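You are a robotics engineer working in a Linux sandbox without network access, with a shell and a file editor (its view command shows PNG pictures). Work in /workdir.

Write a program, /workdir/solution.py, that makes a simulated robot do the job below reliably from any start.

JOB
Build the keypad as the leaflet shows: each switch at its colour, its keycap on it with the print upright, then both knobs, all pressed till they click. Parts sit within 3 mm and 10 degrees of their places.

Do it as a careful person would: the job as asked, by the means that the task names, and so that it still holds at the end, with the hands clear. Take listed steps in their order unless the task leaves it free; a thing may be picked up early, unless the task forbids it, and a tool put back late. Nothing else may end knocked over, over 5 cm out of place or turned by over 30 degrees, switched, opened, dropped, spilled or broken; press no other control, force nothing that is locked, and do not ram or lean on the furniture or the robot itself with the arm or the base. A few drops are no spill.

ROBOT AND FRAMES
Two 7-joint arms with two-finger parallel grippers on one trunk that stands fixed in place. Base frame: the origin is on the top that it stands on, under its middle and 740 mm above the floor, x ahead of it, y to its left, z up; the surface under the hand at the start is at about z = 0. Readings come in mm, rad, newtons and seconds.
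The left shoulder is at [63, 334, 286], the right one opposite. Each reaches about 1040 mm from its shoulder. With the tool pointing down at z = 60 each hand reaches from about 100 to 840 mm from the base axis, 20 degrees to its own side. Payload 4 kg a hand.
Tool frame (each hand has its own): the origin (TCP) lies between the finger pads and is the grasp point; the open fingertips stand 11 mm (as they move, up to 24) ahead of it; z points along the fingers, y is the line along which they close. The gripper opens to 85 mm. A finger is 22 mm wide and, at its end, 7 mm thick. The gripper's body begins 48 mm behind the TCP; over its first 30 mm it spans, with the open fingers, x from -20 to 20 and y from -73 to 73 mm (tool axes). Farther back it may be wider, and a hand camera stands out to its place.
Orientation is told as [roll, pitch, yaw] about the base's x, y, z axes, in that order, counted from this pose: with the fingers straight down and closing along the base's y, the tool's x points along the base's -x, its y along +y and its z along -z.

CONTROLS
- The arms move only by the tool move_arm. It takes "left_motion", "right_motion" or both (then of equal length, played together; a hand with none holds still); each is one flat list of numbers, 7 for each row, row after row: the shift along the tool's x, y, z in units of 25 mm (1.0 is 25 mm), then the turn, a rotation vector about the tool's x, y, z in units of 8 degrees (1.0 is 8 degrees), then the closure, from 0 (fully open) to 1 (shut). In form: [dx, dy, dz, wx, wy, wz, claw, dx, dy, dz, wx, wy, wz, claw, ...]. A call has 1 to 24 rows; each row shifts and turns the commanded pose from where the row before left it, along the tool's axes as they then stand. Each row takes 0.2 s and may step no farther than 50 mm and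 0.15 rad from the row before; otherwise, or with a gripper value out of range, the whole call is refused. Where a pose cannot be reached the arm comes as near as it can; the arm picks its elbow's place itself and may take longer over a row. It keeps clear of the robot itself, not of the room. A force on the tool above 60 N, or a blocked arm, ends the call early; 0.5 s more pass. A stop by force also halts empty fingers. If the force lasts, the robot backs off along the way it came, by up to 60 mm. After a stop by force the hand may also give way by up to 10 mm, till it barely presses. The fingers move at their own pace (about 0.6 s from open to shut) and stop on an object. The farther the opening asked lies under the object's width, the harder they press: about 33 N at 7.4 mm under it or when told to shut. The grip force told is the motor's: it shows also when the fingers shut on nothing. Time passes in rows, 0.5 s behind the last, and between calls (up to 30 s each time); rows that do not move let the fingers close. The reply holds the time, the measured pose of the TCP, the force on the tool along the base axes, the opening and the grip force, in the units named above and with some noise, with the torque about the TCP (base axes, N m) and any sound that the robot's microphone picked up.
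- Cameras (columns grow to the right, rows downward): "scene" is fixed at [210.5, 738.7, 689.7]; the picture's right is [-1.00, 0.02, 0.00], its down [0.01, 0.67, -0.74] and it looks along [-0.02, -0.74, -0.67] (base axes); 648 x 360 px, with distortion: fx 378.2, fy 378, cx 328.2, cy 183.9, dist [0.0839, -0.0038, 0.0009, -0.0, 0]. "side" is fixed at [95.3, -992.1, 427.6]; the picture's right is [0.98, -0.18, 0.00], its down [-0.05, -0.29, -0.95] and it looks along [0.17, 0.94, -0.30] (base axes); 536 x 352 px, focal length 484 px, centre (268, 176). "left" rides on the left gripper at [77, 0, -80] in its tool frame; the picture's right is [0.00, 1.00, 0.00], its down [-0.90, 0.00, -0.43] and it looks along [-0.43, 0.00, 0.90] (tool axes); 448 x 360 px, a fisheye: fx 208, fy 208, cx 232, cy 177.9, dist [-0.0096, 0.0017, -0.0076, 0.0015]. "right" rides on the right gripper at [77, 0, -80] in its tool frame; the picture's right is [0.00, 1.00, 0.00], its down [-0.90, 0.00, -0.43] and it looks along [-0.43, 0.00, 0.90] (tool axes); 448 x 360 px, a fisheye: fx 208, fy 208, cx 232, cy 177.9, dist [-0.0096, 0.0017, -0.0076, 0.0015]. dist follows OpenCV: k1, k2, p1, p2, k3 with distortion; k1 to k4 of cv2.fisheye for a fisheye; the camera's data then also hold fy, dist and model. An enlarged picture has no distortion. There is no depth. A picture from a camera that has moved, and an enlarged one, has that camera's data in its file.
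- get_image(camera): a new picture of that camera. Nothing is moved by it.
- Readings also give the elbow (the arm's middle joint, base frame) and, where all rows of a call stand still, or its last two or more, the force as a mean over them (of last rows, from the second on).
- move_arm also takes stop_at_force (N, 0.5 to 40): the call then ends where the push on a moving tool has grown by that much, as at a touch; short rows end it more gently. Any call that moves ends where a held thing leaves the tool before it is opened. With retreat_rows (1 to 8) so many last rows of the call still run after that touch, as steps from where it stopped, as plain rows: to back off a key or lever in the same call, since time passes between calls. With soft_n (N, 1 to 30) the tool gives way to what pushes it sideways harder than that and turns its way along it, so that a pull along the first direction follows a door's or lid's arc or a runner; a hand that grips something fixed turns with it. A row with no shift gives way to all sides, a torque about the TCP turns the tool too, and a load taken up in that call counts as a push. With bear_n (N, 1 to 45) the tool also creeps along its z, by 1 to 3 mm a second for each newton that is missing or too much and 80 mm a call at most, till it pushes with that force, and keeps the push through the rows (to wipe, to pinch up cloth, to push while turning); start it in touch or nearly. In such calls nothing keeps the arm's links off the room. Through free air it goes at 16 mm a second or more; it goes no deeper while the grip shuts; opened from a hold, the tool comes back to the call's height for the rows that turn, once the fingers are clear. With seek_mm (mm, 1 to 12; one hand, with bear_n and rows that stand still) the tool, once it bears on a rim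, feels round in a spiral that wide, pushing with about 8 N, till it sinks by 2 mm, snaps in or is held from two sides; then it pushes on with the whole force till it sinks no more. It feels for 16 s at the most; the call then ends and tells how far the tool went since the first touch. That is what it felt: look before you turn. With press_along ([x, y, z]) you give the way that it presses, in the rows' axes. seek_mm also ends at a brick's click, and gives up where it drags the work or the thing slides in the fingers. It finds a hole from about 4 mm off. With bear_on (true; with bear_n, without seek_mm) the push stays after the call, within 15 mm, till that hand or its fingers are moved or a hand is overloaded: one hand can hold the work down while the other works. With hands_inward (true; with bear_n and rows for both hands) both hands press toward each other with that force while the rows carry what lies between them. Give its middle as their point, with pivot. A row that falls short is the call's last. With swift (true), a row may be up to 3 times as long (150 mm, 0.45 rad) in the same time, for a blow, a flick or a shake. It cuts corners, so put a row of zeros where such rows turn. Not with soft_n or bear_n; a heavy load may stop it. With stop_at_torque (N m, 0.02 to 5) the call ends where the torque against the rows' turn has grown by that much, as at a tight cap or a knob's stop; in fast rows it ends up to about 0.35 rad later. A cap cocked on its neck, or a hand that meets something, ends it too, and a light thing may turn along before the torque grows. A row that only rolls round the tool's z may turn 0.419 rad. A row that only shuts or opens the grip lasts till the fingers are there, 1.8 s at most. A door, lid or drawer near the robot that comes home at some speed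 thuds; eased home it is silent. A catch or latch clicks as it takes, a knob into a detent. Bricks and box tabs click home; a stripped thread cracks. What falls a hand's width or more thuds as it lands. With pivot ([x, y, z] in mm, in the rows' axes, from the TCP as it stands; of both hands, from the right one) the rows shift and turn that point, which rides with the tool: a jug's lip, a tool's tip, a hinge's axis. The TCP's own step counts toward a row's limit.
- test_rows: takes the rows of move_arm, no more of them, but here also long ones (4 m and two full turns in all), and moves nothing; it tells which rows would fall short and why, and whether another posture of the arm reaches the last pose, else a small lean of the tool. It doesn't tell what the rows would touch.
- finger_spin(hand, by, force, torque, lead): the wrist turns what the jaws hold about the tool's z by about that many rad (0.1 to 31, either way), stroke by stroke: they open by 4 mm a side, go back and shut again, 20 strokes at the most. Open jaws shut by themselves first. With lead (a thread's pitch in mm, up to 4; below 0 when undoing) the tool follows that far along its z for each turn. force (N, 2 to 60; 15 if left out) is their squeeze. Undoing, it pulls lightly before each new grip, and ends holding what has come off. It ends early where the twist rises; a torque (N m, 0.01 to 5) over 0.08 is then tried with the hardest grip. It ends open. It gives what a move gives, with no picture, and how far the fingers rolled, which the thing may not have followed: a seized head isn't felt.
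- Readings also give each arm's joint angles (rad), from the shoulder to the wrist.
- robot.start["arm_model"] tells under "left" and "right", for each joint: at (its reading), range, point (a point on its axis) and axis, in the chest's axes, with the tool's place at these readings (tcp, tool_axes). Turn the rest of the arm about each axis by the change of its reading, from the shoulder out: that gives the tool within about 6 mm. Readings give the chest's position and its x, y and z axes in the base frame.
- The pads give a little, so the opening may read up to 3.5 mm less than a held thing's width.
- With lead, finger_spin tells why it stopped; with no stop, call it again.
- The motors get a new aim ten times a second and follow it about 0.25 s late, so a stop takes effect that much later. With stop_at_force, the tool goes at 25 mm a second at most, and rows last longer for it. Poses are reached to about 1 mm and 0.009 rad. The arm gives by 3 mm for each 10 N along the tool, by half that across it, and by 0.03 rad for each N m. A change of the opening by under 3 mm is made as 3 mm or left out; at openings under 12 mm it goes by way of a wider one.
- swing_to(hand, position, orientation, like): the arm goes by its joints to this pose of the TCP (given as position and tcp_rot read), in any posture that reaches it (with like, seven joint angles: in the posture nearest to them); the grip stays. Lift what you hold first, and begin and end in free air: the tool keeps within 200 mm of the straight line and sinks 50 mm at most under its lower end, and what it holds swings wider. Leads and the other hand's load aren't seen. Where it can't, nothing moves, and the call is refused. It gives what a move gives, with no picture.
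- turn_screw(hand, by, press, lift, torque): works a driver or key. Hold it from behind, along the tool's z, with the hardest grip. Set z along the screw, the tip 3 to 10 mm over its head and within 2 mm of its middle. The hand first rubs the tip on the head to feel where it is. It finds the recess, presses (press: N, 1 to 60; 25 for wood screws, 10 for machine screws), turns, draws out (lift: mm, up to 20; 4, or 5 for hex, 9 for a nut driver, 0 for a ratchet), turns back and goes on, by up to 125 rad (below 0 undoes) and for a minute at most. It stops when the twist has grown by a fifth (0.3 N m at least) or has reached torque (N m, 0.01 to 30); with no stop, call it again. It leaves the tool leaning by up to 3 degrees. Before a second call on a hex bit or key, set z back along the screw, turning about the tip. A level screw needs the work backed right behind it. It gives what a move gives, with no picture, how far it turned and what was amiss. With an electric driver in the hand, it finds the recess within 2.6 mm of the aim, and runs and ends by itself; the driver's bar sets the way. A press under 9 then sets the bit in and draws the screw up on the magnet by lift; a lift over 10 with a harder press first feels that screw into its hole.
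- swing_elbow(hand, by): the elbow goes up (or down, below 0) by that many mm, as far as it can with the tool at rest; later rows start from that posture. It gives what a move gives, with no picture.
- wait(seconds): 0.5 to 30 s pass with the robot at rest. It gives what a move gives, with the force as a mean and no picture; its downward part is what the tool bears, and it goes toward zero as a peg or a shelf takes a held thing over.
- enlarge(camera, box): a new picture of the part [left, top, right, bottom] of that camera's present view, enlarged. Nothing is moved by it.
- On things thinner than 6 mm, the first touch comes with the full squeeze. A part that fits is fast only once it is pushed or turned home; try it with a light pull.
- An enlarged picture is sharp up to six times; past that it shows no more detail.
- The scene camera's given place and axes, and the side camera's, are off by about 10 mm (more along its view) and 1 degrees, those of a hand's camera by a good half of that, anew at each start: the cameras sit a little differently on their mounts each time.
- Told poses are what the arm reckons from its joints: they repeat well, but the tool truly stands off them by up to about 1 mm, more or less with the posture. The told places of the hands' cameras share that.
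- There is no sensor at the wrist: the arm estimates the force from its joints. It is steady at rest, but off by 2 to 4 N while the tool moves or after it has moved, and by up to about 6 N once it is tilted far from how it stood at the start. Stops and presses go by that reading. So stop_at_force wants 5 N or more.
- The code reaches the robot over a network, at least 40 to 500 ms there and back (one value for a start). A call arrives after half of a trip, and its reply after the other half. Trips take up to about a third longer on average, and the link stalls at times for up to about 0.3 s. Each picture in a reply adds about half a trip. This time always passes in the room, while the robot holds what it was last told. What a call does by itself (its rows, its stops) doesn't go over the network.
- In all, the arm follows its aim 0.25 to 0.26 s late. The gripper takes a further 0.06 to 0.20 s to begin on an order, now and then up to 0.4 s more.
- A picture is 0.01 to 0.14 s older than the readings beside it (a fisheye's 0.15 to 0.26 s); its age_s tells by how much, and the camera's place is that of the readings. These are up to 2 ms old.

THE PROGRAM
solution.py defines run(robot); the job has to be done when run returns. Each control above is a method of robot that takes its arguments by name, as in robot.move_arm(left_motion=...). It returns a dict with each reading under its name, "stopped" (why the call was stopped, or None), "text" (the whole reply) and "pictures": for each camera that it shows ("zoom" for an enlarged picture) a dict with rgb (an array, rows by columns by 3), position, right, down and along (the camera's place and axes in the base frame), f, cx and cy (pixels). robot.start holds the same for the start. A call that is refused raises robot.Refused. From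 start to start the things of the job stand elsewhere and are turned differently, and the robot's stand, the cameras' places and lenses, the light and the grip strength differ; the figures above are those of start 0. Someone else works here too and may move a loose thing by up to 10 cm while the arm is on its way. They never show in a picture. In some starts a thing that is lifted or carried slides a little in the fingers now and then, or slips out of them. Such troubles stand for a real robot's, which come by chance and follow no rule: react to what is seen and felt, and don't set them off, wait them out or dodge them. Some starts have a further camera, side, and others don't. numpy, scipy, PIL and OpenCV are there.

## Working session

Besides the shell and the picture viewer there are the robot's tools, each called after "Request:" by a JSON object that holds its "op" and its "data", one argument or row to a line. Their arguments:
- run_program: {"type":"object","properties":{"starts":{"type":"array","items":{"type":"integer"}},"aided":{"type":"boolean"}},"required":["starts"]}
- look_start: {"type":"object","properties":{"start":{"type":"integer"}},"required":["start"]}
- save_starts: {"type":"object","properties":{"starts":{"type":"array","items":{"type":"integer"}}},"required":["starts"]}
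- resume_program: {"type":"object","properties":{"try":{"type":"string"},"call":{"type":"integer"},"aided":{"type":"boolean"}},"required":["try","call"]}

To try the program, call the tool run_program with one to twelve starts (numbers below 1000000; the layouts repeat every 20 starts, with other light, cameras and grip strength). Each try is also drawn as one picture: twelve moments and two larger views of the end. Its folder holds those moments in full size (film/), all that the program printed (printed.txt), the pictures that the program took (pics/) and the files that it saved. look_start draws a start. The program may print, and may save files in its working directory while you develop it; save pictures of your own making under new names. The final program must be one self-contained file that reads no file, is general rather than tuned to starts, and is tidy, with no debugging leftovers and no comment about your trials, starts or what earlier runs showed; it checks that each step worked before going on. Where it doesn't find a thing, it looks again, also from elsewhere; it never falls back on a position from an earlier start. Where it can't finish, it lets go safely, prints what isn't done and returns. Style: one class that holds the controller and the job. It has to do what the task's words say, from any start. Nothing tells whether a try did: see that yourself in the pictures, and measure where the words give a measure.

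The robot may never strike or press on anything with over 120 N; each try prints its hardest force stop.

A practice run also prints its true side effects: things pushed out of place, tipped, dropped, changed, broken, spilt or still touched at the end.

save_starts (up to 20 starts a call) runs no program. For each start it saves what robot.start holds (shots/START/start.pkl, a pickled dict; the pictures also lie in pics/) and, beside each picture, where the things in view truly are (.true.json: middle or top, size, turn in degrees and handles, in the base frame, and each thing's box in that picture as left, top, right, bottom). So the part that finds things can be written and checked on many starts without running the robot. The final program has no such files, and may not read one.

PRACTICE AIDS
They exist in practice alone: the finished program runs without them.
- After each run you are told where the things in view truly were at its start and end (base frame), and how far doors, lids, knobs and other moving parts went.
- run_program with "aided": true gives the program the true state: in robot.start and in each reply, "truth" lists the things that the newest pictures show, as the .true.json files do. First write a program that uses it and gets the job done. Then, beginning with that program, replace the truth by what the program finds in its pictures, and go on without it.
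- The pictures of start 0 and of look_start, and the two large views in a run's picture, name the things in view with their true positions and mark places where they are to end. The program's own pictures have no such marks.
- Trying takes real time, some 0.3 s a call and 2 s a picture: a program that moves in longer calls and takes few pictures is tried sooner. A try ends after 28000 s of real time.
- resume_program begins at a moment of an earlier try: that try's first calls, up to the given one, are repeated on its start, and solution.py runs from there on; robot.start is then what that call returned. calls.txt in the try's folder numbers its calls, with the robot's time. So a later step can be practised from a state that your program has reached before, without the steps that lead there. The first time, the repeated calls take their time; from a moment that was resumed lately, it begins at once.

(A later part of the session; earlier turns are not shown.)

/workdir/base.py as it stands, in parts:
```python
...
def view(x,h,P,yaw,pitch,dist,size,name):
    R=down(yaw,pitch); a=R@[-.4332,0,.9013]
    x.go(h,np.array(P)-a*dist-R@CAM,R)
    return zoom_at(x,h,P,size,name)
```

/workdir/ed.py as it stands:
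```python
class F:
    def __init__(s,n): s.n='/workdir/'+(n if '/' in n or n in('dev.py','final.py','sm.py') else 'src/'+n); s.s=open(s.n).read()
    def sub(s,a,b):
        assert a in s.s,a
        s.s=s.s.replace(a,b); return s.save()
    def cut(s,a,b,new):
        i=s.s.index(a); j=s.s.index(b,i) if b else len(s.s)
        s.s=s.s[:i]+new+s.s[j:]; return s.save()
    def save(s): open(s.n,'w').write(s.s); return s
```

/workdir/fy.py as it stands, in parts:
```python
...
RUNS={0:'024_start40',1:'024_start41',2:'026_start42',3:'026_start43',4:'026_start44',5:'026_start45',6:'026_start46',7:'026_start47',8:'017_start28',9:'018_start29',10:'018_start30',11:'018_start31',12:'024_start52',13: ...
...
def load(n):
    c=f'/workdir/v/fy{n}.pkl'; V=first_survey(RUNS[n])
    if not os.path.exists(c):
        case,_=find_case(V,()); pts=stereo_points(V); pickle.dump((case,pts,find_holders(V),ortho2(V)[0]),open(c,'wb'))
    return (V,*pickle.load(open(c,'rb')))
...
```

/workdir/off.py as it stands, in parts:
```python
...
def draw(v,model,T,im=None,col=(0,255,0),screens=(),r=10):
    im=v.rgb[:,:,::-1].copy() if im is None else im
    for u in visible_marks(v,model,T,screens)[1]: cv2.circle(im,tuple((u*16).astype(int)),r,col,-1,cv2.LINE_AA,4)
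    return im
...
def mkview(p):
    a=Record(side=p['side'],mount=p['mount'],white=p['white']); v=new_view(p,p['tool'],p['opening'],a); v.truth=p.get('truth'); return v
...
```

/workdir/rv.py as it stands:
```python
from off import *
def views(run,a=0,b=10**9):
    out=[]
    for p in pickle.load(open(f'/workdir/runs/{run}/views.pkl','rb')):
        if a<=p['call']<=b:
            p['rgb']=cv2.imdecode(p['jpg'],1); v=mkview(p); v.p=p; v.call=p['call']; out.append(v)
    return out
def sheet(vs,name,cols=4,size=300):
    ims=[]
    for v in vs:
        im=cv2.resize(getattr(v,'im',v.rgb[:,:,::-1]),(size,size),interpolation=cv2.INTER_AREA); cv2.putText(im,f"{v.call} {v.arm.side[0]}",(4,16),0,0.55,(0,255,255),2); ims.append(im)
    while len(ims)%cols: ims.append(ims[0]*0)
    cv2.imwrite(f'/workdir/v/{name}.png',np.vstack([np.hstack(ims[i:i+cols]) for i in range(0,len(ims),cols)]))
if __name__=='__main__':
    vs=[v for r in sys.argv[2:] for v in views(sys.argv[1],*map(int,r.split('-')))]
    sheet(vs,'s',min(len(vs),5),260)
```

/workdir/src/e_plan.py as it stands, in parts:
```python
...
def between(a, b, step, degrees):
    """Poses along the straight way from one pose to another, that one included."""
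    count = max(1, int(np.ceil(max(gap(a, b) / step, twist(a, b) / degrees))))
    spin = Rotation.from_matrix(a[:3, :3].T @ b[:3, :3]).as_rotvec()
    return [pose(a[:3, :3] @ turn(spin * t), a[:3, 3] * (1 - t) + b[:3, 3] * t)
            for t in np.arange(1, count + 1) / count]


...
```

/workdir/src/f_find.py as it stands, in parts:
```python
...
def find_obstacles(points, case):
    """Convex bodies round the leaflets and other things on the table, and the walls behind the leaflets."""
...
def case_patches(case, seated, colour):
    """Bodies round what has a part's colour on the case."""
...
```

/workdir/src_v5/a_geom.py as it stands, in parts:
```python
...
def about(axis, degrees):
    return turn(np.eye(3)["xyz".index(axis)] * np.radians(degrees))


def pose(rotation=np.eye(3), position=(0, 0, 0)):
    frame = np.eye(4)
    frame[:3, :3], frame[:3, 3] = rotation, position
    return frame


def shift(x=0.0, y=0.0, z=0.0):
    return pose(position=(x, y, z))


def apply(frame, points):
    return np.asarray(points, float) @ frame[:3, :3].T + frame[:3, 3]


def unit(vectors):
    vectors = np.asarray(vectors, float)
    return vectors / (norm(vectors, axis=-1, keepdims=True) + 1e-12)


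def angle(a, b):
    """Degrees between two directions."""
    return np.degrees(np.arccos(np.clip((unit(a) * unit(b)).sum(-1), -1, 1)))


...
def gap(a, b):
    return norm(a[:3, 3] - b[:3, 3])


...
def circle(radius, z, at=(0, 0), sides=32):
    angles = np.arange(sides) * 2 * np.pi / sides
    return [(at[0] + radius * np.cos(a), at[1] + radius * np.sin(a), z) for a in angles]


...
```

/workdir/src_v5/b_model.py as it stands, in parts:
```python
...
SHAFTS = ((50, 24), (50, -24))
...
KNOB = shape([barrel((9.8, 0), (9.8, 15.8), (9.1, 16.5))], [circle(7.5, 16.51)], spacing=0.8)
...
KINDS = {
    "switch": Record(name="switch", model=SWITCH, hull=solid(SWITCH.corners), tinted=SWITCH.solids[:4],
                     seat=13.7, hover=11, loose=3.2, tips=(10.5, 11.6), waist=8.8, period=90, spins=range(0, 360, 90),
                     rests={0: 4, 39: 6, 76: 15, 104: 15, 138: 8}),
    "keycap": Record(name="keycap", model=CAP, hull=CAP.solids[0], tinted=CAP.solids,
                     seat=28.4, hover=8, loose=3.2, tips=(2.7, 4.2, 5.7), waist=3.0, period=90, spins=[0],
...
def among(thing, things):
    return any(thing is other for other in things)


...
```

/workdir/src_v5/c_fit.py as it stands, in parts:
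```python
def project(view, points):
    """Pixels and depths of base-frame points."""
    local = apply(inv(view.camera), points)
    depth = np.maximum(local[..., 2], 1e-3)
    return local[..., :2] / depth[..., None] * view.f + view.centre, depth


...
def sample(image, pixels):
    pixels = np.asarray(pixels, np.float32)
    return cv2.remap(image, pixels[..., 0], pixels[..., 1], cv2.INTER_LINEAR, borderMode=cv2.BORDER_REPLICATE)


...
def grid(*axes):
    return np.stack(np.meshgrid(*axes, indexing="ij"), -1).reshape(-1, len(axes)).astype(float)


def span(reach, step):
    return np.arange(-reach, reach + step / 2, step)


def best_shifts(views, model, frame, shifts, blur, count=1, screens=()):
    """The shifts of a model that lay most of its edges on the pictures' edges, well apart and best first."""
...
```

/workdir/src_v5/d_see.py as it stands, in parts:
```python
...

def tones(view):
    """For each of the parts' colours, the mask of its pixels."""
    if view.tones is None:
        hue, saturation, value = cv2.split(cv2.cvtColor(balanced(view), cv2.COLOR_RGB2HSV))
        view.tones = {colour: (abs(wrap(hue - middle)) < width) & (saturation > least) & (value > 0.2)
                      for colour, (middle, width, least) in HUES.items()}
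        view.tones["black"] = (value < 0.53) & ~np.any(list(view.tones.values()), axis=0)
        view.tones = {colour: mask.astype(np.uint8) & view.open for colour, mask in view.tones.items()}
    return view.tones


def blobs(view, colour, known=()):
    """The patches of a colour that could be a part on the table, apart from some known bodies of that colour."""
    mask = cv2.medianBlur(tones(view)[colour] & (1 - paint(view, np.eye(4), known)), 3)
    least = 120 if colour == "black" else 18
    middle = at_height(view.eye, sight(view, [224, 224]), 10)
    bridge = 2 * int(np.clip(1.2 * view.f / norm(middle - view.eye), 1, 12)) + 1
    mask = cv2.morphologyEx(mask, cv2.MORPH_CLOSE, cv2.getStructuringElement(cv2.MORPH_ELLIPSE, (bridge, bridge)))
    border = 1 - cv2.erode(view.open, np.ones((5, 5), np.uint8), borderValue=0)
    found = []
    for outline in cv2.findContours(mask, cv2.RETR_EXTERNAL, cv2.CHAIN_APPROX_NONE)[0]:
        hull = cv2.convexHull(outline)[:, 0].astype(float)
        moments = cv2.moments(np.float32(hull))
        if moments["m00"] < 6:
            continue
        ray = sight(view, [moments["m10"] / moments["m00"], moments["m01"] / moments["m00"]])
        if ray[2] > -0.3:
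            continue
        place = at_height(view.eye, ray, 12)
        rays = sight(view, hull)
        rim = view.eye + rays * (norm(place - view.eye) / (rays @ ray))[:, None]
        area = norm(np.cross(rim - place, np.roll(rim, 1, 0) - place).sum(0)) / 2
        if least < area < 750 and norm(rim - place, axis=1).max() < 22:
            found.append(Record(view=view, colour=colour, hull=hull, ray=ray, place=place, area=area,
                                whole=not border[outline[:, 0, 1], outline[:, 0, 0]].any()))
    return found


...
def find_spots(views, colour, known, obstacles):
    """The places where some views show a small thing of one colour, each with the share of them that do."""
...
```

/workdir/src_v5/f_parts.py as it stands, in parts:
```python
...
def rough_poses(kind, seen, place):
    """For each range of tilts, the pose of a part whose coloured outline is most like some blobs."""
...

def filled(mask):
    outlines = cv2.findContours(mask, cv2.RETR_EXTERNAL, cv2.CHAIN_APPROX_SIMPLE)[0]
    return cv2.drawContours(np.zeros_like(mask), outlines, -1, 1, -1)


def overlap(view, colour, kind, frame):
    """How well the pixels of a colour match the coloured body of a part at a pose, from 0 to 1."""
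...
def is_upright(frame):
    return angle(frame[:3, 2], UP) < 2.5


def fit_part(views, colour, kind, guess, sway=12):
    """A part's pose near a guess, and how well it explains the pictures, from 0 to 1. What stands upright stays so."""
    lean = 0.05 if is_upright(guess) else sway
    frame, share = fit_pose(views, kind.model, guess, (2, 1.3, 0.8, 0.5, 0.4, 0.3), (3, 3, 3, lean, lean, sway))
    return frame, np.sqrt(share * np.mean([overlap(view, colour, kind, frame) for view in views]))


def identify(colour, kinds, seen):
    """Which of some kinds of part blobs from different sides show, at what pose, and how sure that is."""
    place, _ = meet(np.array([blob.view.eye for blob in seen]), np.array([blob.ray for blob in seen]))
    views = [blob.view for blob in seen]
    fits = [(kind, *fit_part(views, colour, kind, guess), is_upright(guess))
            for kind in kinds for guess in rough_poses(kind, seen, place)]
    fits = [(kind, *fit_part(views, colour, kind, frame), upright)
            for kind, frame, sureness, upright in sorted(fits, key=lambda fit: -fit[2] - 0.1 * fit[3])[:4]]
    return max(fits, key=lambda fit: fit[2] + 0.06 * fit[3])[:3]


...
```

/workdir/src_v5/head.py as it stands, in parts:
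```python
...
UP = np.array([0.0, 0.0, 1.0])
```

View /workdir/v/s.png

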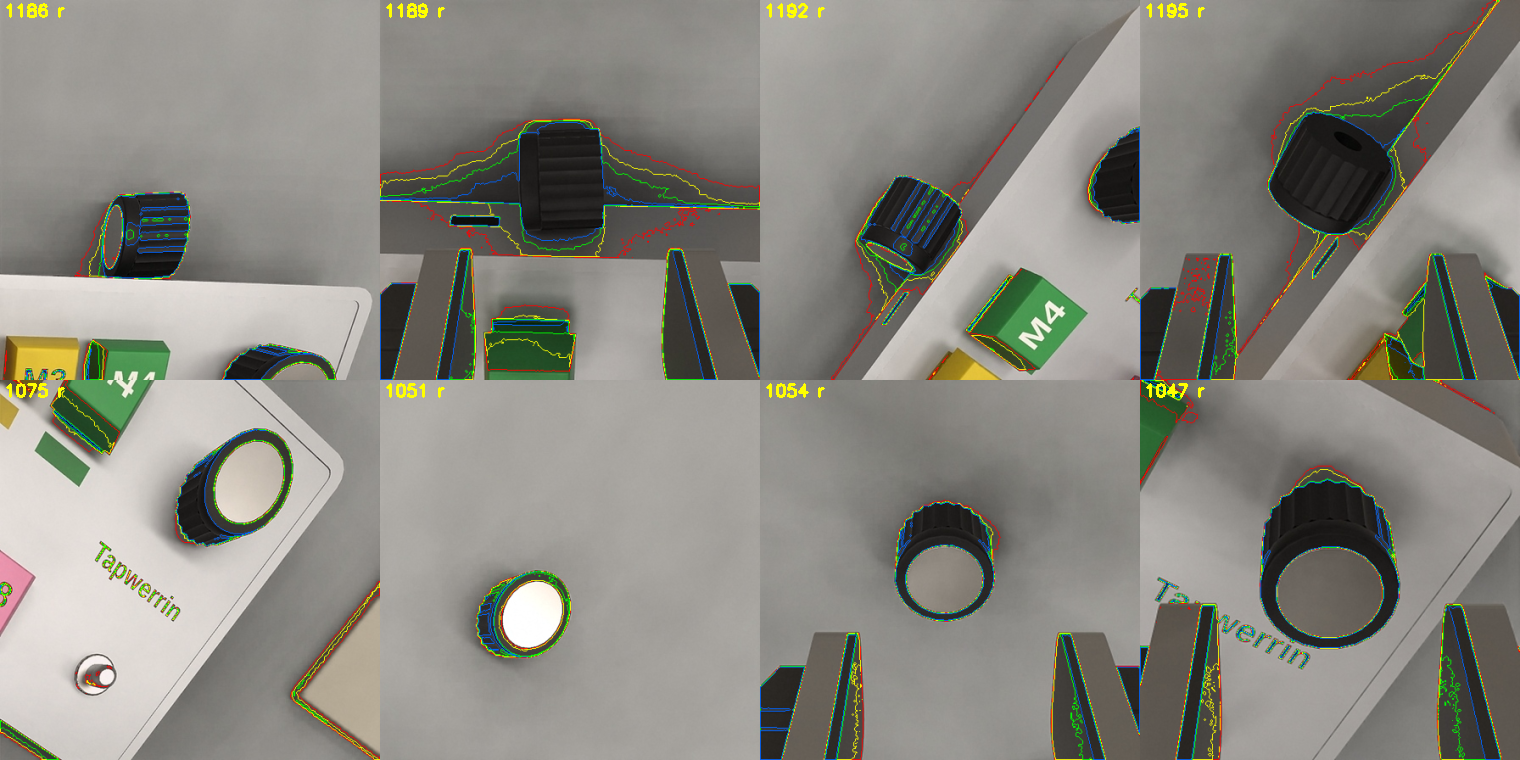

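```bash
cd /workdir && cat > kb.py <<'P'
# collect knob inspections from stored runs and evaluate
from rv import *
import re
def collect():
    out=[]
    for r in sorted(os.listdir('runs')):
        if r[:3]<'016' or not os.path.exists(f'runs/{r}/views.pkl'): continue
        L=open(f'runs/{r}/log.txt').read().split('\n'); P=pickle.load(open(f'runs/{r}/views.pkl','rb'))
        for l in L:
            m=re.search(r'= inspect black@\[ *(-?\d+)\. +(-?\d+)\. +(-?\d+)\.\](.*)-> (\w+)',l)
            if m:
                c=int(l[:4]); ps=[p for p in P if c-14<p['call']<=c and p['rgb' if 'rgb' in p else 'jpg'] is not None]
                ps=ps[-2:] if m[5]=='True' else ps[-4:]
                for i in range(0,len(ps)-1,2): out.append(dict(run=r,call=c,place=np.array([float(m[k]) for k in (1,2,3)]),ok=m[5]=='True',tag=m[4],ps=ps[i:i+2]))
    pickle.dump(out,open('v/knobs.pkl','wb'))
def ev(e):
    vs=[]
    for p in e['ps']: p['rgb']=cv2.imdecode(p['jpg'],1); vs.append(mkview(p)); vs[-1].call=p['call']
    p=e['ps'][0]; known=case_patches(p['case'],p['seated'],'black')
    seen=[min(blobs(v,'black',known),key=lambda b:norm(b.place-e['place']),default=None) for v in vs]
    if not all(b and b.whole for b in seen): return vs,seen,None,0
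    k,f,s=identify('black',[KINDS['knob']],seen); return vs,seen,f,s
if __name__=='__main__':
    if not os.path.exists('v/knobs.pkl'): collect()
    E=pickle.load(open('v/knobs.pkl','rb')); R=[ev(e)[2:] for e in E]; pickle.dump(R,open(f'v/kb_{sys.argv[1]}.pkl','wb'))
    print(len(E),sum(e['ok'] for e in E))
P
time python kb.py old; python - <<'P'
from ed import F
d=F('d_see.py')
d.sub('''def tones(view):''','''def shadows(value, dark):
    """The dark pixels that fade smoothly into the light, with no edge in between."""
    level = np.log(cv2.GaussianBlur(value, (0, 0), 1) + 0.03)
    smooth = cv2.morphologyEx(level, cv2.MORPH_GRADIENT, np.ones((3, 3))) < 0.05
    regions = cv2.connectedComponents(np.uint8(smooth), connectivity=4)[1]
    return np.isin(regions, regions[smooth & ~dark])


def tones(view):''')
d.sub('''        view.tones["black"] = (value < 0.53) & ~np.any(list(view.tones.values()), axis=0)
''','''        dark = value < 0.53
        view.tones["black"] = dark & ~np.any([*view.tones.values(), shadows(value, dark)], axis=0)
''')
d.sub('''    mask = cv2.morphologyEx(mask, cv2.MORPH_CLOSE, cv2.getStructuringElement(cv2.MORPH_ELLIPSE, (bridge, bridge)))
''','''    disc = cv2.getStructuringElement(cv2.MORPH_ELLIPSE, (bridge, bridge))
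    mask = cv2.morphologyEx(mask, cv2.MORPH_CLOSE, disc)
    if colour == "black":
        mask = cv2.morphologyEx(filled(mask), cv2.MORPH_OPEN, disc)
''')
P
python kb.py new; cat > kc.py <<'P'
from kb import *
E=pickle.load(open('v/knobs.pkl','rb')); A,B=(pickle.load(open(f'v/kb_{n}.pkl','rb')) for n in sys.argv[1:3])
ok=[i for i,e in enumerate(E) if e['ok']]
print('mean',np.mean([A[i][1] for i in ok]).round(3),np.mean([B[i][1] for i in ok]).round(3),'min',min(A[i][1] for i in ok),min(B[i][1] for i in ok))
for i,(e,a,b) in enumerate(zip(E,A,B)):
    d=gap(a[0],b[0]) if a[0] is not None and b[0] is not None else -1
    if max(a[1],b[1])>0.35 and (abs(a[1]-b[1])>0.07 or d>1 or not e['ok']) or e['run']=='027_start55' and e['place'][0]>320 and e['place'][1]>0 and not e['ok']: print(i,e['run'],e['call'],e['place'],e['ok'],e['tag'],round(a[1],2),round(b[1],2),round(d,1),b[0] is not None and (apply(b[0],(0,0,8)).round(),round(angle(b[0][:3,2],UP))))
P
python kc.py old new
```

```text
163 97
163 97
mean 0.858 0.872 min 0.5458447720868075 0.7219594466291673
16 017_start28 413 [449. 205.  14.] True  knob T0  0.69 0.88 4.2 (array([451., 203.,   9.]), 0)
30 018_start34 1227 [458. 156.   6.] True  knob T0  0.55 0.84 4.8 (array([457., 156.,   9.]), 0)
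33 018_start35 2634 [408.  55.  12.] False   0 0.56 -1 (array([406.,  56.,   9.]), 0)
40 018_start35 5381 [417.  60.  12.] False   0 0.53 -1 (array([417.,  62.,   5.]), 0)
42 018_start35 5560 [416.  58.  12.] False   0 0.59 -1 (array([417.,  61.,   5.]), 14)
134 027_start54 1198 [463. 107.   4.] True  knob T0  0.61 0.83 3.6 (array([462., 108.,   7.]), 0)
140 027_start55 1195 [326. 106.  12.] False   0 0.61 -1 (array([326., 103.,   9.]), 75)
141 027_start55 1195 [326. 106.  12.] False   0 0.48 -1 (array([324., 107.,   4.]), 0)
144 027_start55 1340 [326. 106.  12.] False   0 0.59 -1 (array([327., 104.,  10.]), 74)
145 027_start55 1340 [326. 106.  12.] False   0 0.49 -1 (array([324., 107.,   4.]), 0)
146 027_start55 1440 [326. 105.  12.] False   0 0.63 -1 (array([326., 105.,  13.]), 134)
147 027_start55 1440 [326. 105.  12.] False   0 0.48 -1 (array([324., 107.,   3.]), 0)
150 027_start55 1591 [327. 104.  12.] False   0 0.6 -1 (array([326., 104.,  10.]), 80)
151 027_start55 1591 [327. 104.  12.] False   0 0.5 -1 (array([324., 107.,   4.]), 0)
152 027_start55 1689 [326. 106.  12.] False   0 0.61 -1 (array([326., 104.,  10.]), 74)
153 027_start55 1689 [326. 106.  12.] False   0 0.5 -1 (array([324., 107.,   5.]), 0)
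156 027_start55 1712 [626. 677.  12.] False   0.15 0.14 15.5 (array([ 360., -444.,   91.]), 32)
157 027_start55 1712 [626. 677.  12.] False   0 0 -1 False
158 027_start55 1842 [326. 106.  12.] False   0 0.53 -1 (array([326., 104.,  10.]), 0)
159 027_start55 1842 [326. 106.  12.] False   0 0.47 -1 (array([324., 107.,   5.]), 0)
real	0m36.639s
user	0m34.967s
sys	0m1.334s
```

```bash
cd /workdir && cat > kd.py <<'P'
from kb import *
E=pickle.load(open('v/knobs.pkl','rb')); out=[]
for i in map(int,sys.argv[1:]):
    vs,seen,f,s=ev(E[i])
    for v,b in zip(vs,seen):
        im=v.rgb[:,:,::-1].copy(); im=np.uint8(255*(im/255)**0.6)
        cv2.drawContours(im,cv2.findContours(tones(v)['black'],cv2.RETR_LIST,cv2.CHAIN_APPROX_NONE)[0],-1,(0,0,255),1)
        if b: cv2.polylines(im,[b.hull.astype(np.int32)],True,(0,255,255),1)
        if f is not None: draw(v,KNOB,f,im,r=14)
        v.im=im; out.append(v)
sheet(out,'s',4,380)
P
python kd.py 140 141 146 33; sed -n 22,100p src/c_fit.py
```

```text
def visible_marks(view, model, frame, screens=()):
    """The model's edge points that show in a view, with their pixels and the directions across their edges."""
    marks = model.marks
    eye = apply(inv(frame), view.camera[:3, 3])
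    towards = unit(eye - marks[:, 0])
    first, second = (towards * marks[:, 2]).sum(1), (towards * marks[:, 3]).sum(1)
    bend = (marks[:, 2] * marks[:, 3]).sum(1)
    marks = marks[(np.maximum(first, second) > 0.03) & ((first * second < 0) | (bend < 0.6) | (bend > 0.9999))]
    for body in model.solids:
        marks = marks[~hidden(marks[:, 0], eye, body.planes)]
    for planes in [*view.screens, *screens]:
        marks = marks[~hidden(marks[:, 0], eye, planes @ frame, slack=-0.5)]
    pixels, depth = project(view, apply(frame, marks[:, 0]))
    along = unit(project(view, apply(frame, marks[:, 0] + 0.1 * marks[:, 1]))[0] - pixels)
    inside = (depth > 20) & (pixels > 4).all(1) & (pixels < np.array(view.light.shape[1::-1]) - 5).all(1)
    return marks[inside, 0], pixels[inside], along[inside, ::-1] * [1, -1], depth[inside]


def find_edges(view, pixels, across, reach):
    """How far across each point the picture's edge lies (pixels), and how strong it is."""
    steps = np.arange(-np.ceil(reach) - 1.25, np.ceil(reach) + 1.3, 0.5)
    line = pixels[:, None] + steps[:, None] * across[:, None]
    along = across[:, None, ::-1] * [1.5, -1.5]
    profile = sum(sample(view.light, line + k * along) for k in (-1, 0, 1)) / 3
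    slope = norm(profile[:, 3:] - profile[:, :-3], axis=2)
    steps = (steps[3:] + steps[:-3]) / 2
    peaks = (slope[:, 1:-1] >= slope[:, 2:]) & (slope[:, 1:-1] >= slope[:, :-2])
    best = (np.sqrt(slope[:, 1:-1]) * peaks * np.exp(-0.5 * (steps[1:-1] / reach) ** 2)).argmax(1) + 1
    rows = np.arange(len(pixels))
    before, peak, after = (slope[rows, best + k] for k in (-1, 0, 1))
    fraction = np.clip(0.5 * (before - after) / np.minimum(before - 2 * peak + after, -1e-6), -1, 1)
    strength = peak * peaks[rows, best - 1] / (profile.mean((1, 2)) + 0.08)
    return steps[best] + 0.5 * fraction, strength


def fit_pose(views, model, frame, reaches, spread=(3, 3, 3, 15, 15, 15), screens=()):
    """Moves a model till its edges lie on the pictures' edges.

    reaches are the search widths in mm, round by round; spread is the doubt about the first guess in mm and
    degrees along the model's axes. Returns the pose and the share of the model's edges that were found.
    """
    guess, share = frame, 0.0
    doubt = np.r_[spread[:3], np.radians(spread[3:])]
    for reach in reaches:
        found = []
        for view in views:
            points, pixels, across, depth = visible_marks(view, model, frame, screens)
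            if len(points) > 5:
                grain = np.median(depth) / view.f
                offset, strength = find_edges(view, pixels, across, max(reach / grain, 1.5))
                weight = np.clip(strength / 0.15, 0, 1) ** 2
                found.append((view, points, across, (pixels * across).sum(1) + offset, weight, grain))
        if not found:
            return frame, 0.0
        for _ in range(3):
            change = inv(guess) @ frame
            normal = np.diag(doubt ** -2)
            pull = -np.r_[change[:3, 3], Rotation.from_matrix(change[:3, :3]).as_rotvec()] / doubt ** 2
            agree = []
            for view, points, across, line, weight, grain in found:
                relative = inv(view.camera) @ frame
                local = apply(relative, points)
                flat = local[:, :2] / local[:, 2:]
                miss = (((flat * view.f + view.centre) * across).sum(1) - line) * grain
                rate = np.c_[across, -(across * flat).sum(1)] * (view.f * grain / local[:, 2:]) @ relative[:3, :3]
                rate = np.c_[rate, np.cross(points, rate)]
                noise = 0.08 + 0.4 * grain
                trust = weight / (1 + (miss / max(noise, reach / 4)) ** 2) / (2 * noise) ** 2
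                normal += rate.T @ (rate * trust[:, None])
                pull -= rate.T @ (trust * miss)
                agree.append(np.sqrt(weight) * np.exp(-0.5 * (miss / (1.5 * noise)) ** 2))
            step = np.linalg.solve(normal, pull)
            frame = frame @ pose(turn(step[3:]), step[:3])
        share = float(np.concatenate(agree).mean())
    return frame, share


def grid(*axes):
    return np.stack(np.meshgrid(*axes, indexing="ij"), -1).reshape(-1, len(axes)).astype(float)
```

View /workdir/v/s.png

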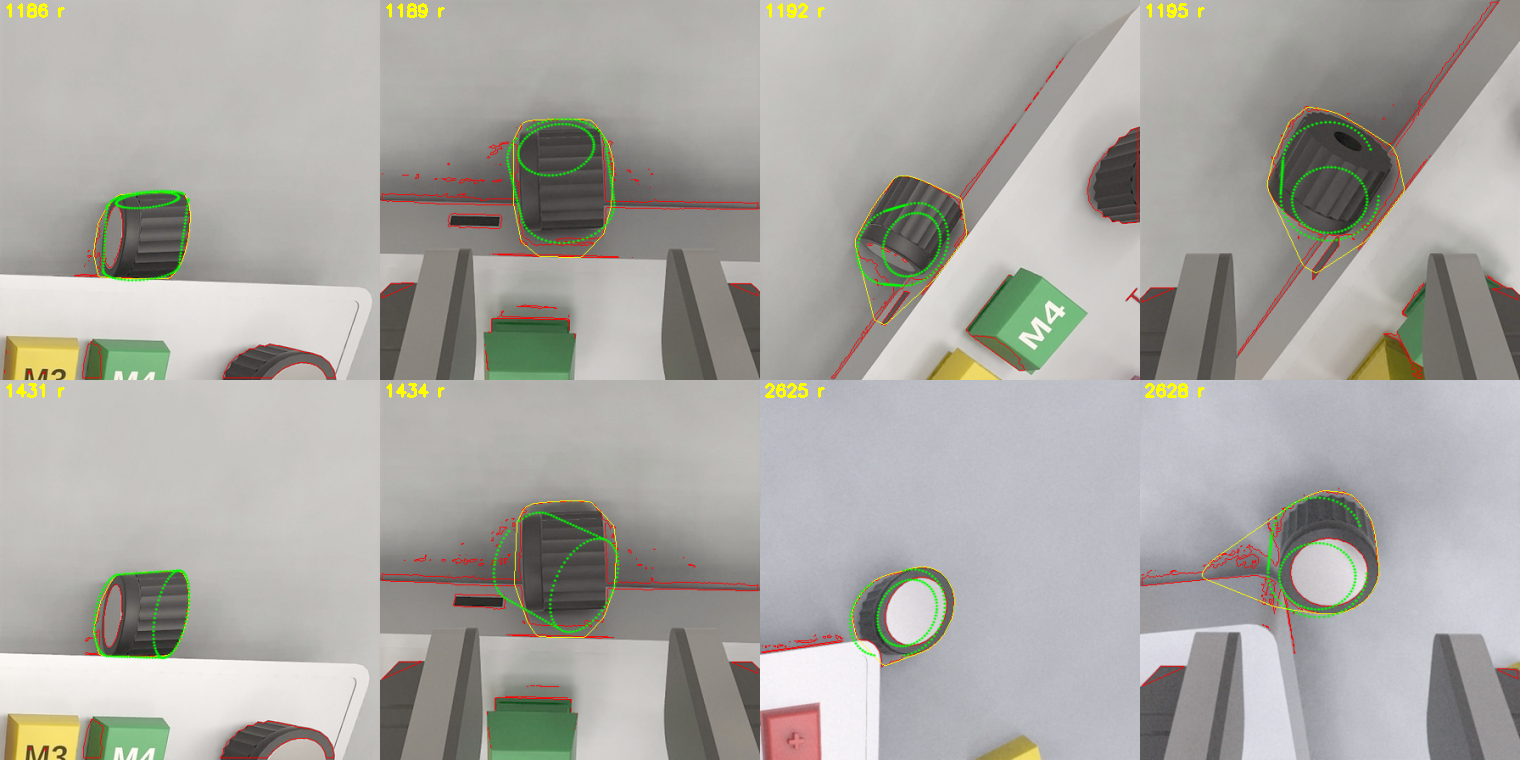

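```bash
cd /workdir && sed -n 100,141p src/c_fit.py && python - <<'P'
from ed import F
d=F('d_see.py')
d.sub('''    return np.isin(regions, regions[smooth & ~dark])''','''    return cv2.dilate(np.uint8(np.isin(regions, regions[smooth & ~dark])), disc(7))''')
d.sub('''def shadows(value''','''def disc(width):
    return cv2.getStructuringElement(cv2.MORPH_ELLIPSE, (width, width))


def shadows(value''')
d.sub('''    disc = cv2.getStructuringElement(cv2.MORPH_ELLIPSE, (bridge, bridge))
    mask = cv2.morphologyEx(mask, cv2.MORPH_CLOSE, disc)
    if colour == "black":
        mask = cv2.morphologyEx(filled(mask), cv2.MORPH_OPEN, disc)
''','''    mask = cv2.morphologyEx(mask, cv2.MORPH_CLOSE, disc(bridge))
    if colour == "black":
        mask = cv2.morphologyEx(filled(mask), cv2.MORPH_OPEN, disc(bridge))
''')
p=F('f_parts.py')
p.sub('''def filled(mask):''','''def resting_poses(kind, views, place):
    """The poses near a place in which a knob can come to rest, for its outline tells little of how it is turned."""
    turns = [about("y", 0), about("y", 180)] + [about("z", bearing) @ about("y", 90) for bearing in range(0, 360, 24)]
    return [frame for rotation in turns for frame in best_shifts(
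        views, kind.model, pose(rotation, place) @ shift(z=-kind.waist), grid(*[span(4, 1)] * 3), 0.9, 1)]


def filled(mask):''')
p.sub('''    fits = [(kind, *fit_part(views, colour, kind, guess), is_upright(guess))
            for kind in kinds for guess in rough_poses(kind, seen, place)]
''','''    fits = [(kind, *fit_part(views, colour, kind, guess), is_upright(guess)) for kind in kinds
            for guess in rough_poses(kind, seen, place) + (resting_poses(kind, views, place) if kind.name == "knob" else [])]
''')
P
time python kb.py new;python kc.py old new; python kd.py 140 141 146 33
```

```text
    return np.stack(np.meshgrid(*axes, indexing="ij"), -1).reshape(-1, len(axes)).astype(float)


def span(reach, step):
    return np.arange(-reach, reach + step / 2, step)


def best_shifts(views, model, frame, shifts, blur, count=1, screens=()):
    """The shifts of a model that lay most of its edges on the pictures' edges, well apart and best first."""
    score = np.zeros(len(shifts))
    for view in views:
        points, _, across, depth = visible_marks(view, model, frame, screens)
        if len(points) > 5:
            some = slice(None, None, 1 + len(points) // 120)
            width = max(blur * view.f / np.median(depth), 0.8)
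            soft = cv2.GaussianBlur(view.light, (0, 0), width)
            pixels = project(view, apply(frame, points[some]) + shifts[:, None])[0]
            ahead, behind = (sample(soft, pixels + way * width * across[some]) for way in (1, -1))
            score += np.minimum(norm(ahead - behind, axis=2) / (ahead + behind + 0.1).mean(2), 0.25).sum(1)
    found = []
    for _ in range(count):
        found.append(shift(*shifts[score.argmax()]) @ frame)
        score[norm(shifts - shifts[score.argmax()], axis=1) < 4 * blur] = -1
    return found


def best_fit(fits):
    return max(fits, key=lambda fit: fit[1])


def find_mount(views):
    """The true place of a hand camera on its tool, from pictures of the open finger pads."""
    views = [Record(**{**vars(view), "camera": MOUNT, "screens": ()}) for view in views]
    pads = shape(pad_solids(WIDE + 0.1))
    shifts = grid(span(18, 1.5), span(18, 1.5), span(33, 1.5)) @ MOUNT[:3, :3].T

    def fit(guess):
        return fit_pose(views, pads, guess, (1.5, 1, 0.7, 0.5, 0.4, 0.3), (5, 5, 5, 0.8, 0.8, 0.8))

    frame, _ = best_fit(map(fit, best_shifts(views, pads, np.eye(4), shifts, 0.7, 6)))
    frame, share = best_fit(fit(shift(*(frame[:3, 3] + step))) for step in np.vstack([np.eye(3), -np.eye(3), UP * 0]))
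    return inv(frame) @ MOUNT, share
163 97
mean 0.858 0.88 min 0.5458447720868075 0.7403438621467161
16 017_start28 413 [449. 205.  14.] True  knob T0  0.69 0.89 4.2 (array([451., 203.,   9.]), 0)
30 018_start34 1227 [458. 156.   6.] True  knob T0  0.55 0.85 4.8 (array([457., 156.,   9.]), 0)
33 018_start35 2634 [408.  55.  12.] False   0 0.88 -1 (array([409.,  55.,   8.]), 0)
34 018_start35 2634 [408.  55.  12.] False   0 0.88 -1 (array([409.,  55.,   8.]), 0)
40 018_start35 5381 [417.  60.  12.] False   0 0.86 -1 (array([419.,  59.,   8.]), 0)
42 018_start35 5560 [416.  58.  12.] False   0 0.87 -1 (array([419.,  59.,   8.]), 0)
93 024_start40 808 [297.  18.   7.] True  knob T179  0.76 0.84 15.8 (array([297.,  18.,   7.]), 179)
94 024_start40 837 [286.  59.  10.] True  knob T86  0.77 0.76 16.3 (array([286.,  60.,   9.]), 93)
120 027_start48 1256 [330. 149.  10.] True  knob T82  0.71 0.74 1.4 (array([331., 148.,  11.]), 83)
134 027_start54 1198 [463. 107.   4.] True  knob T0  0.61 0.82 3.7 (array([462., 108.,   7.]), 0)
140 027_start55 1195 [326. 106.  12.] False   0 0.78 -1 (array([326., 103.,   9.]), 87)
141 027_start55 1195 [326. 106.  12.] False   0 0.78 -1 (array([327., 103.,  10.]), 90)
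144 027_start55 1340 [326. 106.  12.] False   0 0.78 -1 (array([327., 103.,  10.]), 89)
145 027_start55 1340 [326. 106.  12.] False   0 0.78 -1 (array([326., 103.,  10.]), 90)
146 027_start55 1440 [326. 105.  12.] False   0 0.79 -1 (array([326., 103.,   9.]), 89)
147 027_start55 1440 [326. 105.  12.] False   0 0.77 -1 (array([327., 103.,  10.]), 90)
150 027_start55 1591 [327. 104.  12.] False   0 0.75 -1 (array([326., 103.,  10.]), 89)
151 027_start55 1591 [327. 104.  12.] False   0 0.78 -1 (array([327., 103.,  10.]), 90)
152 027_start55 1689 [326. 106.  12.] False   0 0.79 -1 (array([326., 103.,   9.]), 90)
153 027_start55 1689 [326. 106.  12.] False   0 0.77 -1 (array([327., 103.,  11.]), 90)
156 027_start55 1712 [626. 677.  12.] False   0.15 0.13 15.3 (array([ 360., -444.,   92.]), 31)
157 027_start55 1712 [626. 677.  12.] False   0 0 -1 False
158 027_start55 1842 [326. 106.  12.] False   0 0.79 -1 (array([326., 104.,   9.]), 90)
159 027_start55 1842 [326. 106.  12.] False   0 0.77 -1 (array([326., 103.,  10.]), 90)
real	1m50.040s
user	1m50.309s
sys	0m2.353s
```

View /workdir/v/s.png

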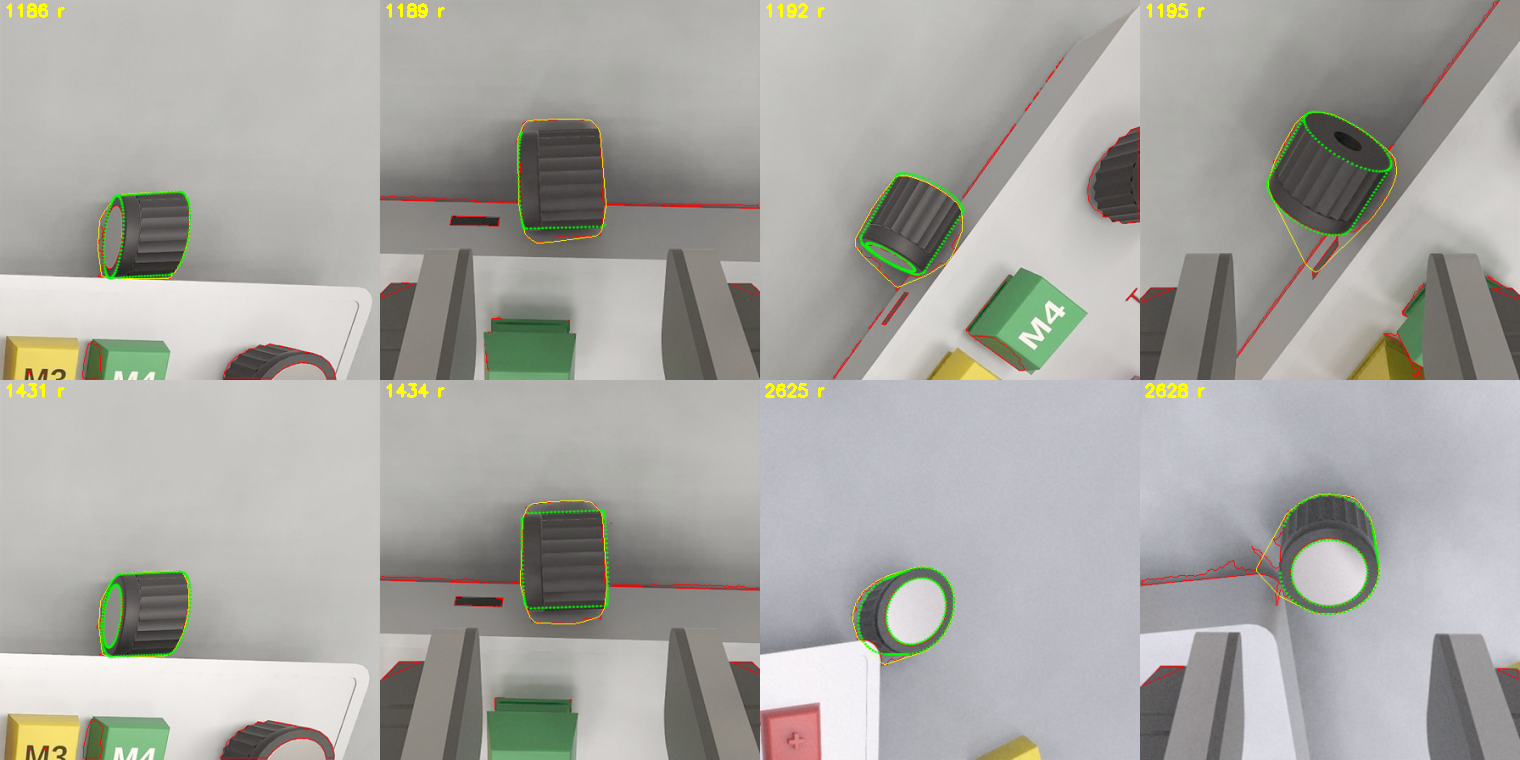

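```bash
cd /workdir && python kd.py 93 94 120 121; python - <<'P'
from kb import *
E=pickle.load(open('v/knobs.pkl','rb')); A,B=(pickle.load(open(f'v/kb_{n}.pkl','rb')) for n in ('old','new'))
for i,e in enumerate(E):
    if e['ok'] and ' T0' not in e['tag']: print(i,e['run'],e['tag'],[(r[0][:3,2].round(2),round(r[1],2)) for r in (A[i],B[i])])
P
grep -n "identify (knob" runs/024_start40/log.txt
```

```text
93 024_start40  knob T179  [(array([ 0., -0.,  1.]), np.float64(0.76)), (array([ 0.02,  0.  , -1.  ]), np.float64(0.84))]
94 024_start40  knob T86  [(array([0.51, 0.86, 0.07]), np.float64(0.77)), (array([-0.5 , -0.87, -0.05]), np.float64(0.76))]
119 027_start48  knob T180  [(array([ 0., -0., -1.]), np.float64(0.8)), (array([ 0., -0., -1.]), np.float64(0.81))]
120 027_start48  knob T82  [(array([-0.52,  0.84,  0.13]), np.float64(0.71)), (array([-0.51,  0.85,  0.11]), np.float64(0.74))]
374: 808   . identify (knob [296.6  17.6  15.4   9.7 178.8   0.7] 0.82)
384: 837   . identify (knob [281.6  52.3   9.2 -44.7  77.3  47. ] 0.76)
394: 867   . identify (knob [ 150.  -134.5   -0.2    0.     0.     7.5] 0.89)
420: 907   . identify (knob [312.6 -34.7  -0.7  -0.    0.  -11.6] 0.88)
```

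View /workdir/v/s.png

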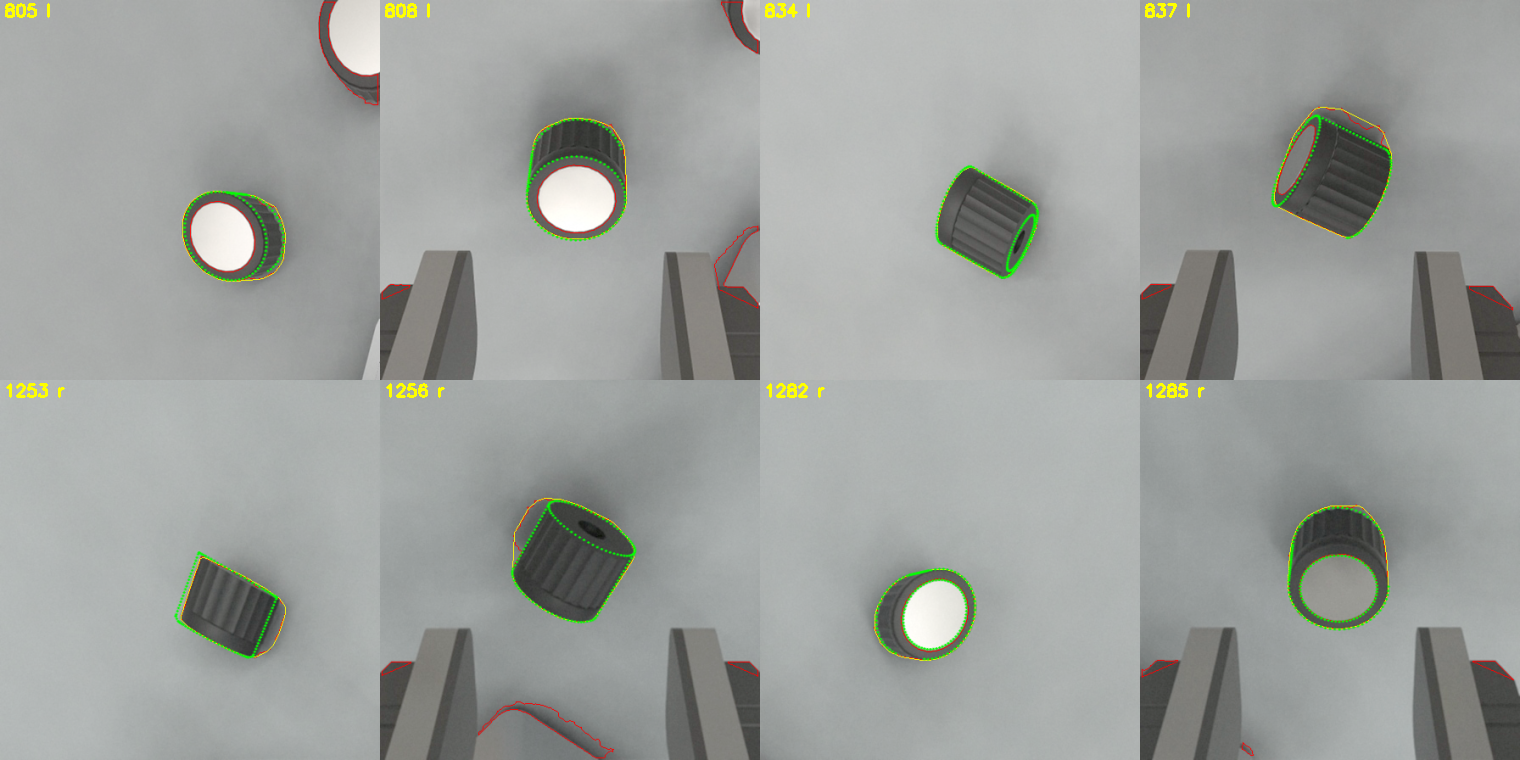

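```bash
cd /workdir && python - <<'P'
from ed import F
p=F('f_parts.py')
p.cut('''def resting_poses(''','''def filled(mask)''','''def resting_poses(kind, views, place):
    """The poses near a place in which a knob can come to rest; its outline tells little of how it is turned."""
    turns = [about("y", 0), about("y", 180)] + [about("z", bearing) @ about("y", 90) for bearing in range(0, 360, 24)]
    return [frame for rotation in turns for frame in best_shifts(
        views, kind.model, pose(rotation, place) @ shift(z=-kind.waist), grid(*[span(4, 1)] * 3), 0.9)]


def inlay_sign(views, frame):
    """Above zero if a knob's bright inlay shows at its top end or is missing at the other; below if the reverse."""
    score = 0
    for view, (height, way) in product(views, ((16.5, 1), (0, -1))):
        rings = apply(frame, np.array([circle(5.5, height), circle(8.4, height)]))
        facing = way * unit(view.eye - rings.mean((0, 1))) @ frame[:3, 2]
        if facing > 0.15:
            inner, rim = np.median(sample(view.light, project(view, rings)[0]).mean(2), axis=1) + 0.01
            score += way * facing * np.clip(np.log(inner / rim) - 0.35, -0.35, 0.7)
    return score


''')
p.sub('''    return frame, np.sqrt(share * np.mean([overlap(view, colour, kind, frame) for view in views]))''','''    if kind.name == "knob" and inlay_sign(views, frame) < 0:
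        share *= 0.6
    return frame, np.sqrt(share * np.mean([overlap(view, colour, kind, frame) for view in views]))''')
p.sub('''    fits = [(kind, *fit_part(views, colour, kind, guess), is_upright(guess)) for kind in kinds
            for guess in rough_poses(kind, seen, place) + (resting_poses(kind, views, place) if kind.name == "knob" else [])]
''','''    guesses = [(kind, guess) for kind in kinds for guess in rough_poses(kind, seen, place)]
    guesses += [(kind, guess) for kind in kinds if kind.name == "knob" for guess in resting_poses(kind, views, place)]
    fits = [(kind, *fit_part(views, colour, kind, guess), is_upright(guess)) for kind, guess in guesses]
''')
P
python kb.py new; python - <<'P'
from kb import *
E=pickle.load(open('v/knobs.pkl','rb')); A,B=(pickle.load(open(f'v/kb_{n}.pkl','rb')) for n in ('old','new')); S=[]
for i,e in enumerate(E):
    if B[i][1]>0.5:
        vs=[]
        for p in e['ps']: p['rgb']=cv2.imdecode(p['jpg'],1); vs.append(mkview(p))
        s=inlay_sign(vs,B[i][0]); S.append((s,inlay_sign(vs[-1:],B[i][0])))
        if angle(B[i][0][:3,2],UP)>3 or s<0.6: print(i,e['run'],e['tag'],B[i][0][:3,2].round(2),round(B[i][1],2),np.round(S[-1],2))
print(np.percentile(S,[0,5,25,50],axis=0).T, np.mean([b[1] for b,e in zip(B,E) if e['ok']]),min(b[1] for b,e in zip(B,E) if e['ok']))
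P
awk 'length>120' src/*.py
```

```text
163 97
94 024_start40  knob T86  [0.51 0.86 0.07] 0.75 [0.21 0.15]
119 027_start48  knob T180  [ 0. -0. -1.] 0.81 [0.63 0.31]
120 027_start48  knob T82  [-0.51  0.85  0.11] 0.74 [0.1 0.1]
140 027_start55   [-0.03  1.   -0.01] 0.78 [0.19 0.  ]
141 027_start55   [-0.04  1.    0.01] 0.78 [0.18 0.12]
144 027_start55   [-0.04  1.    0.02] 0.78 [0.21 0.  ]
145 027_start55   [-0.03  1.    0.01] 0.78 [0.19 0.12]
146 027_start55   [-0.03  1.    0.01] 0.79 [0.21 0.  ]
147 027_start55   [-0.03  1.    0.  ] 0.77 [0.19 0.12]
150 027_start55   [-0.04  1.    0.01] 0.75 [0.27 0.27]
151 027_start55   [-0.03  1.    0.  ] 0.78 [0.19 0.12]
152 027_start55   [-0.03  1.    0.01] 0.79 [0.2 0. ]
153 027_start55   [-0.04  1.    0.  ] 0.77 [0.19 0.12]
158 027_start55   [-0.05  1.    0.01] 0.79 [0.2 0. ]
159 027_start55   [-0.04  1.    0.01] 0.77 [0.19 0.12]
[[0.1  0.19 1.26 1.27]
 [0.   0.11 0.6  0.61]] 0.8785419109108807 0.7403438621467161
```

```bash
cd /workdir && cat > ke.py <<'P'
from fy import *
import re
for n in range(20):
    V,case,pts,H,im=load(n); F,W=find_obstacles(pts,case)
    S=[s for s in find_spots(V,'black',case_patches(case,(),'black'),F) if s.belief>0.35]
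    L=open(f'runs/{RUNS[n]}/log.txt').read(); K=[np.array([float(a),float(b)]) for a,b in re.findall(r'= inspect black@\[ *(-?\d+)\. +(-?\d+)\..*True',L)]
    tr=[s for s in S if any(norm(s.place[:2]-k)<12 for k in K)]
    print(n,[round(s.belief,2) for s in tr],'other',[(*s.place[:2].round().astype(int).tolist(),round(float(s.belief),1)) for s in S if not among(s,tr) and s.belief>0.5])
O=[]
for r in sorted(os.listdir('runs')):
    if r[:3]<'016' or not os.path.exists(f'runs/{r}/views.pkl'): continue
    for l in open(f'runs/{r}/log.txt'):
        if 'is_in' in l and 'knob' in l:
            v=views(r,int(l[:4]),int(l[:4]))[0]; at=min(SHAFTS,key=lambda at:norm(apply(v.p['case'],(*at,50))-v.p['tool'][:3,3]))
            O.append(('True' in l,round(overlap(v,'black',KINDS['knob'],v.p['case']@shift(*at,KINDS['knob'].seat)),2)))
print(sorted(float(o) for t,o in O if t)[:8],[float(o) for t,o in O if not t],len(O))
P
python ke.py | sed 's/np.float64//g'
```

```text
0 [(1.0), (0.6)] other [(405, -486, 0.8), (405, -549, 1.0)]
1 [(1.0), (1.0)] other []
2 [(1.0), (1.0)] other [(355, -347, 0.8)]
3 [1, (0.67)] other [(453, -499, 0.8)]
4 [(1.0), (0.4), (0.4)] other [(453, -438, 0.6)]
5 [(0.88), (0.86)] other [(990, 149, 0.9), (1051, 149, 0.7)]
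6 [(1.0), (0.8)] other [(454, -448, 0.7), (490, 679, 0.7)]
7 [(1.0), (1.0)] other [(453, -350, 0.6)]
8 [(1.0), (1.0)] other []
9 [(1.0), (1.0)] other [(454, -448, 0.7)]
10 [(0.5), (0.4)] other [(405, -386, 0.8)]
11 [1] other [(453, -388, 0.7), (490, 677, 1.0), (589, 679, 1.0)]
12 [(1.0), (1.0)] other [(406, -388, 0.8)]
13 [1, (0.6)] other [(454, -500, 1.0), (625, 629, 0.7)]
14 [(1.0), (0.89)] other [(490, 677, 0.7), (629, 680, 1.0)]
15 [(0.83), (0.8)] other [(454, -386, 0.7)]
16 [(1.0), (1.0)] other []
17 [(1.0), (1.0)] other [(453, -450, 1.0), (492, 678, 1.0), (591, 678, 1.0), (626, 679, 1.0)]
18 [(1.0), (1.0)] other [(456, -484, 0.7), (456, -547, 1.0)]
19 [1, (1.0)] other [(456, -450, 0.7)]
[0.63, 0.67, 0.84, 0.84, 0.84, 0.85, 0.86, 0.87] [] 94
```

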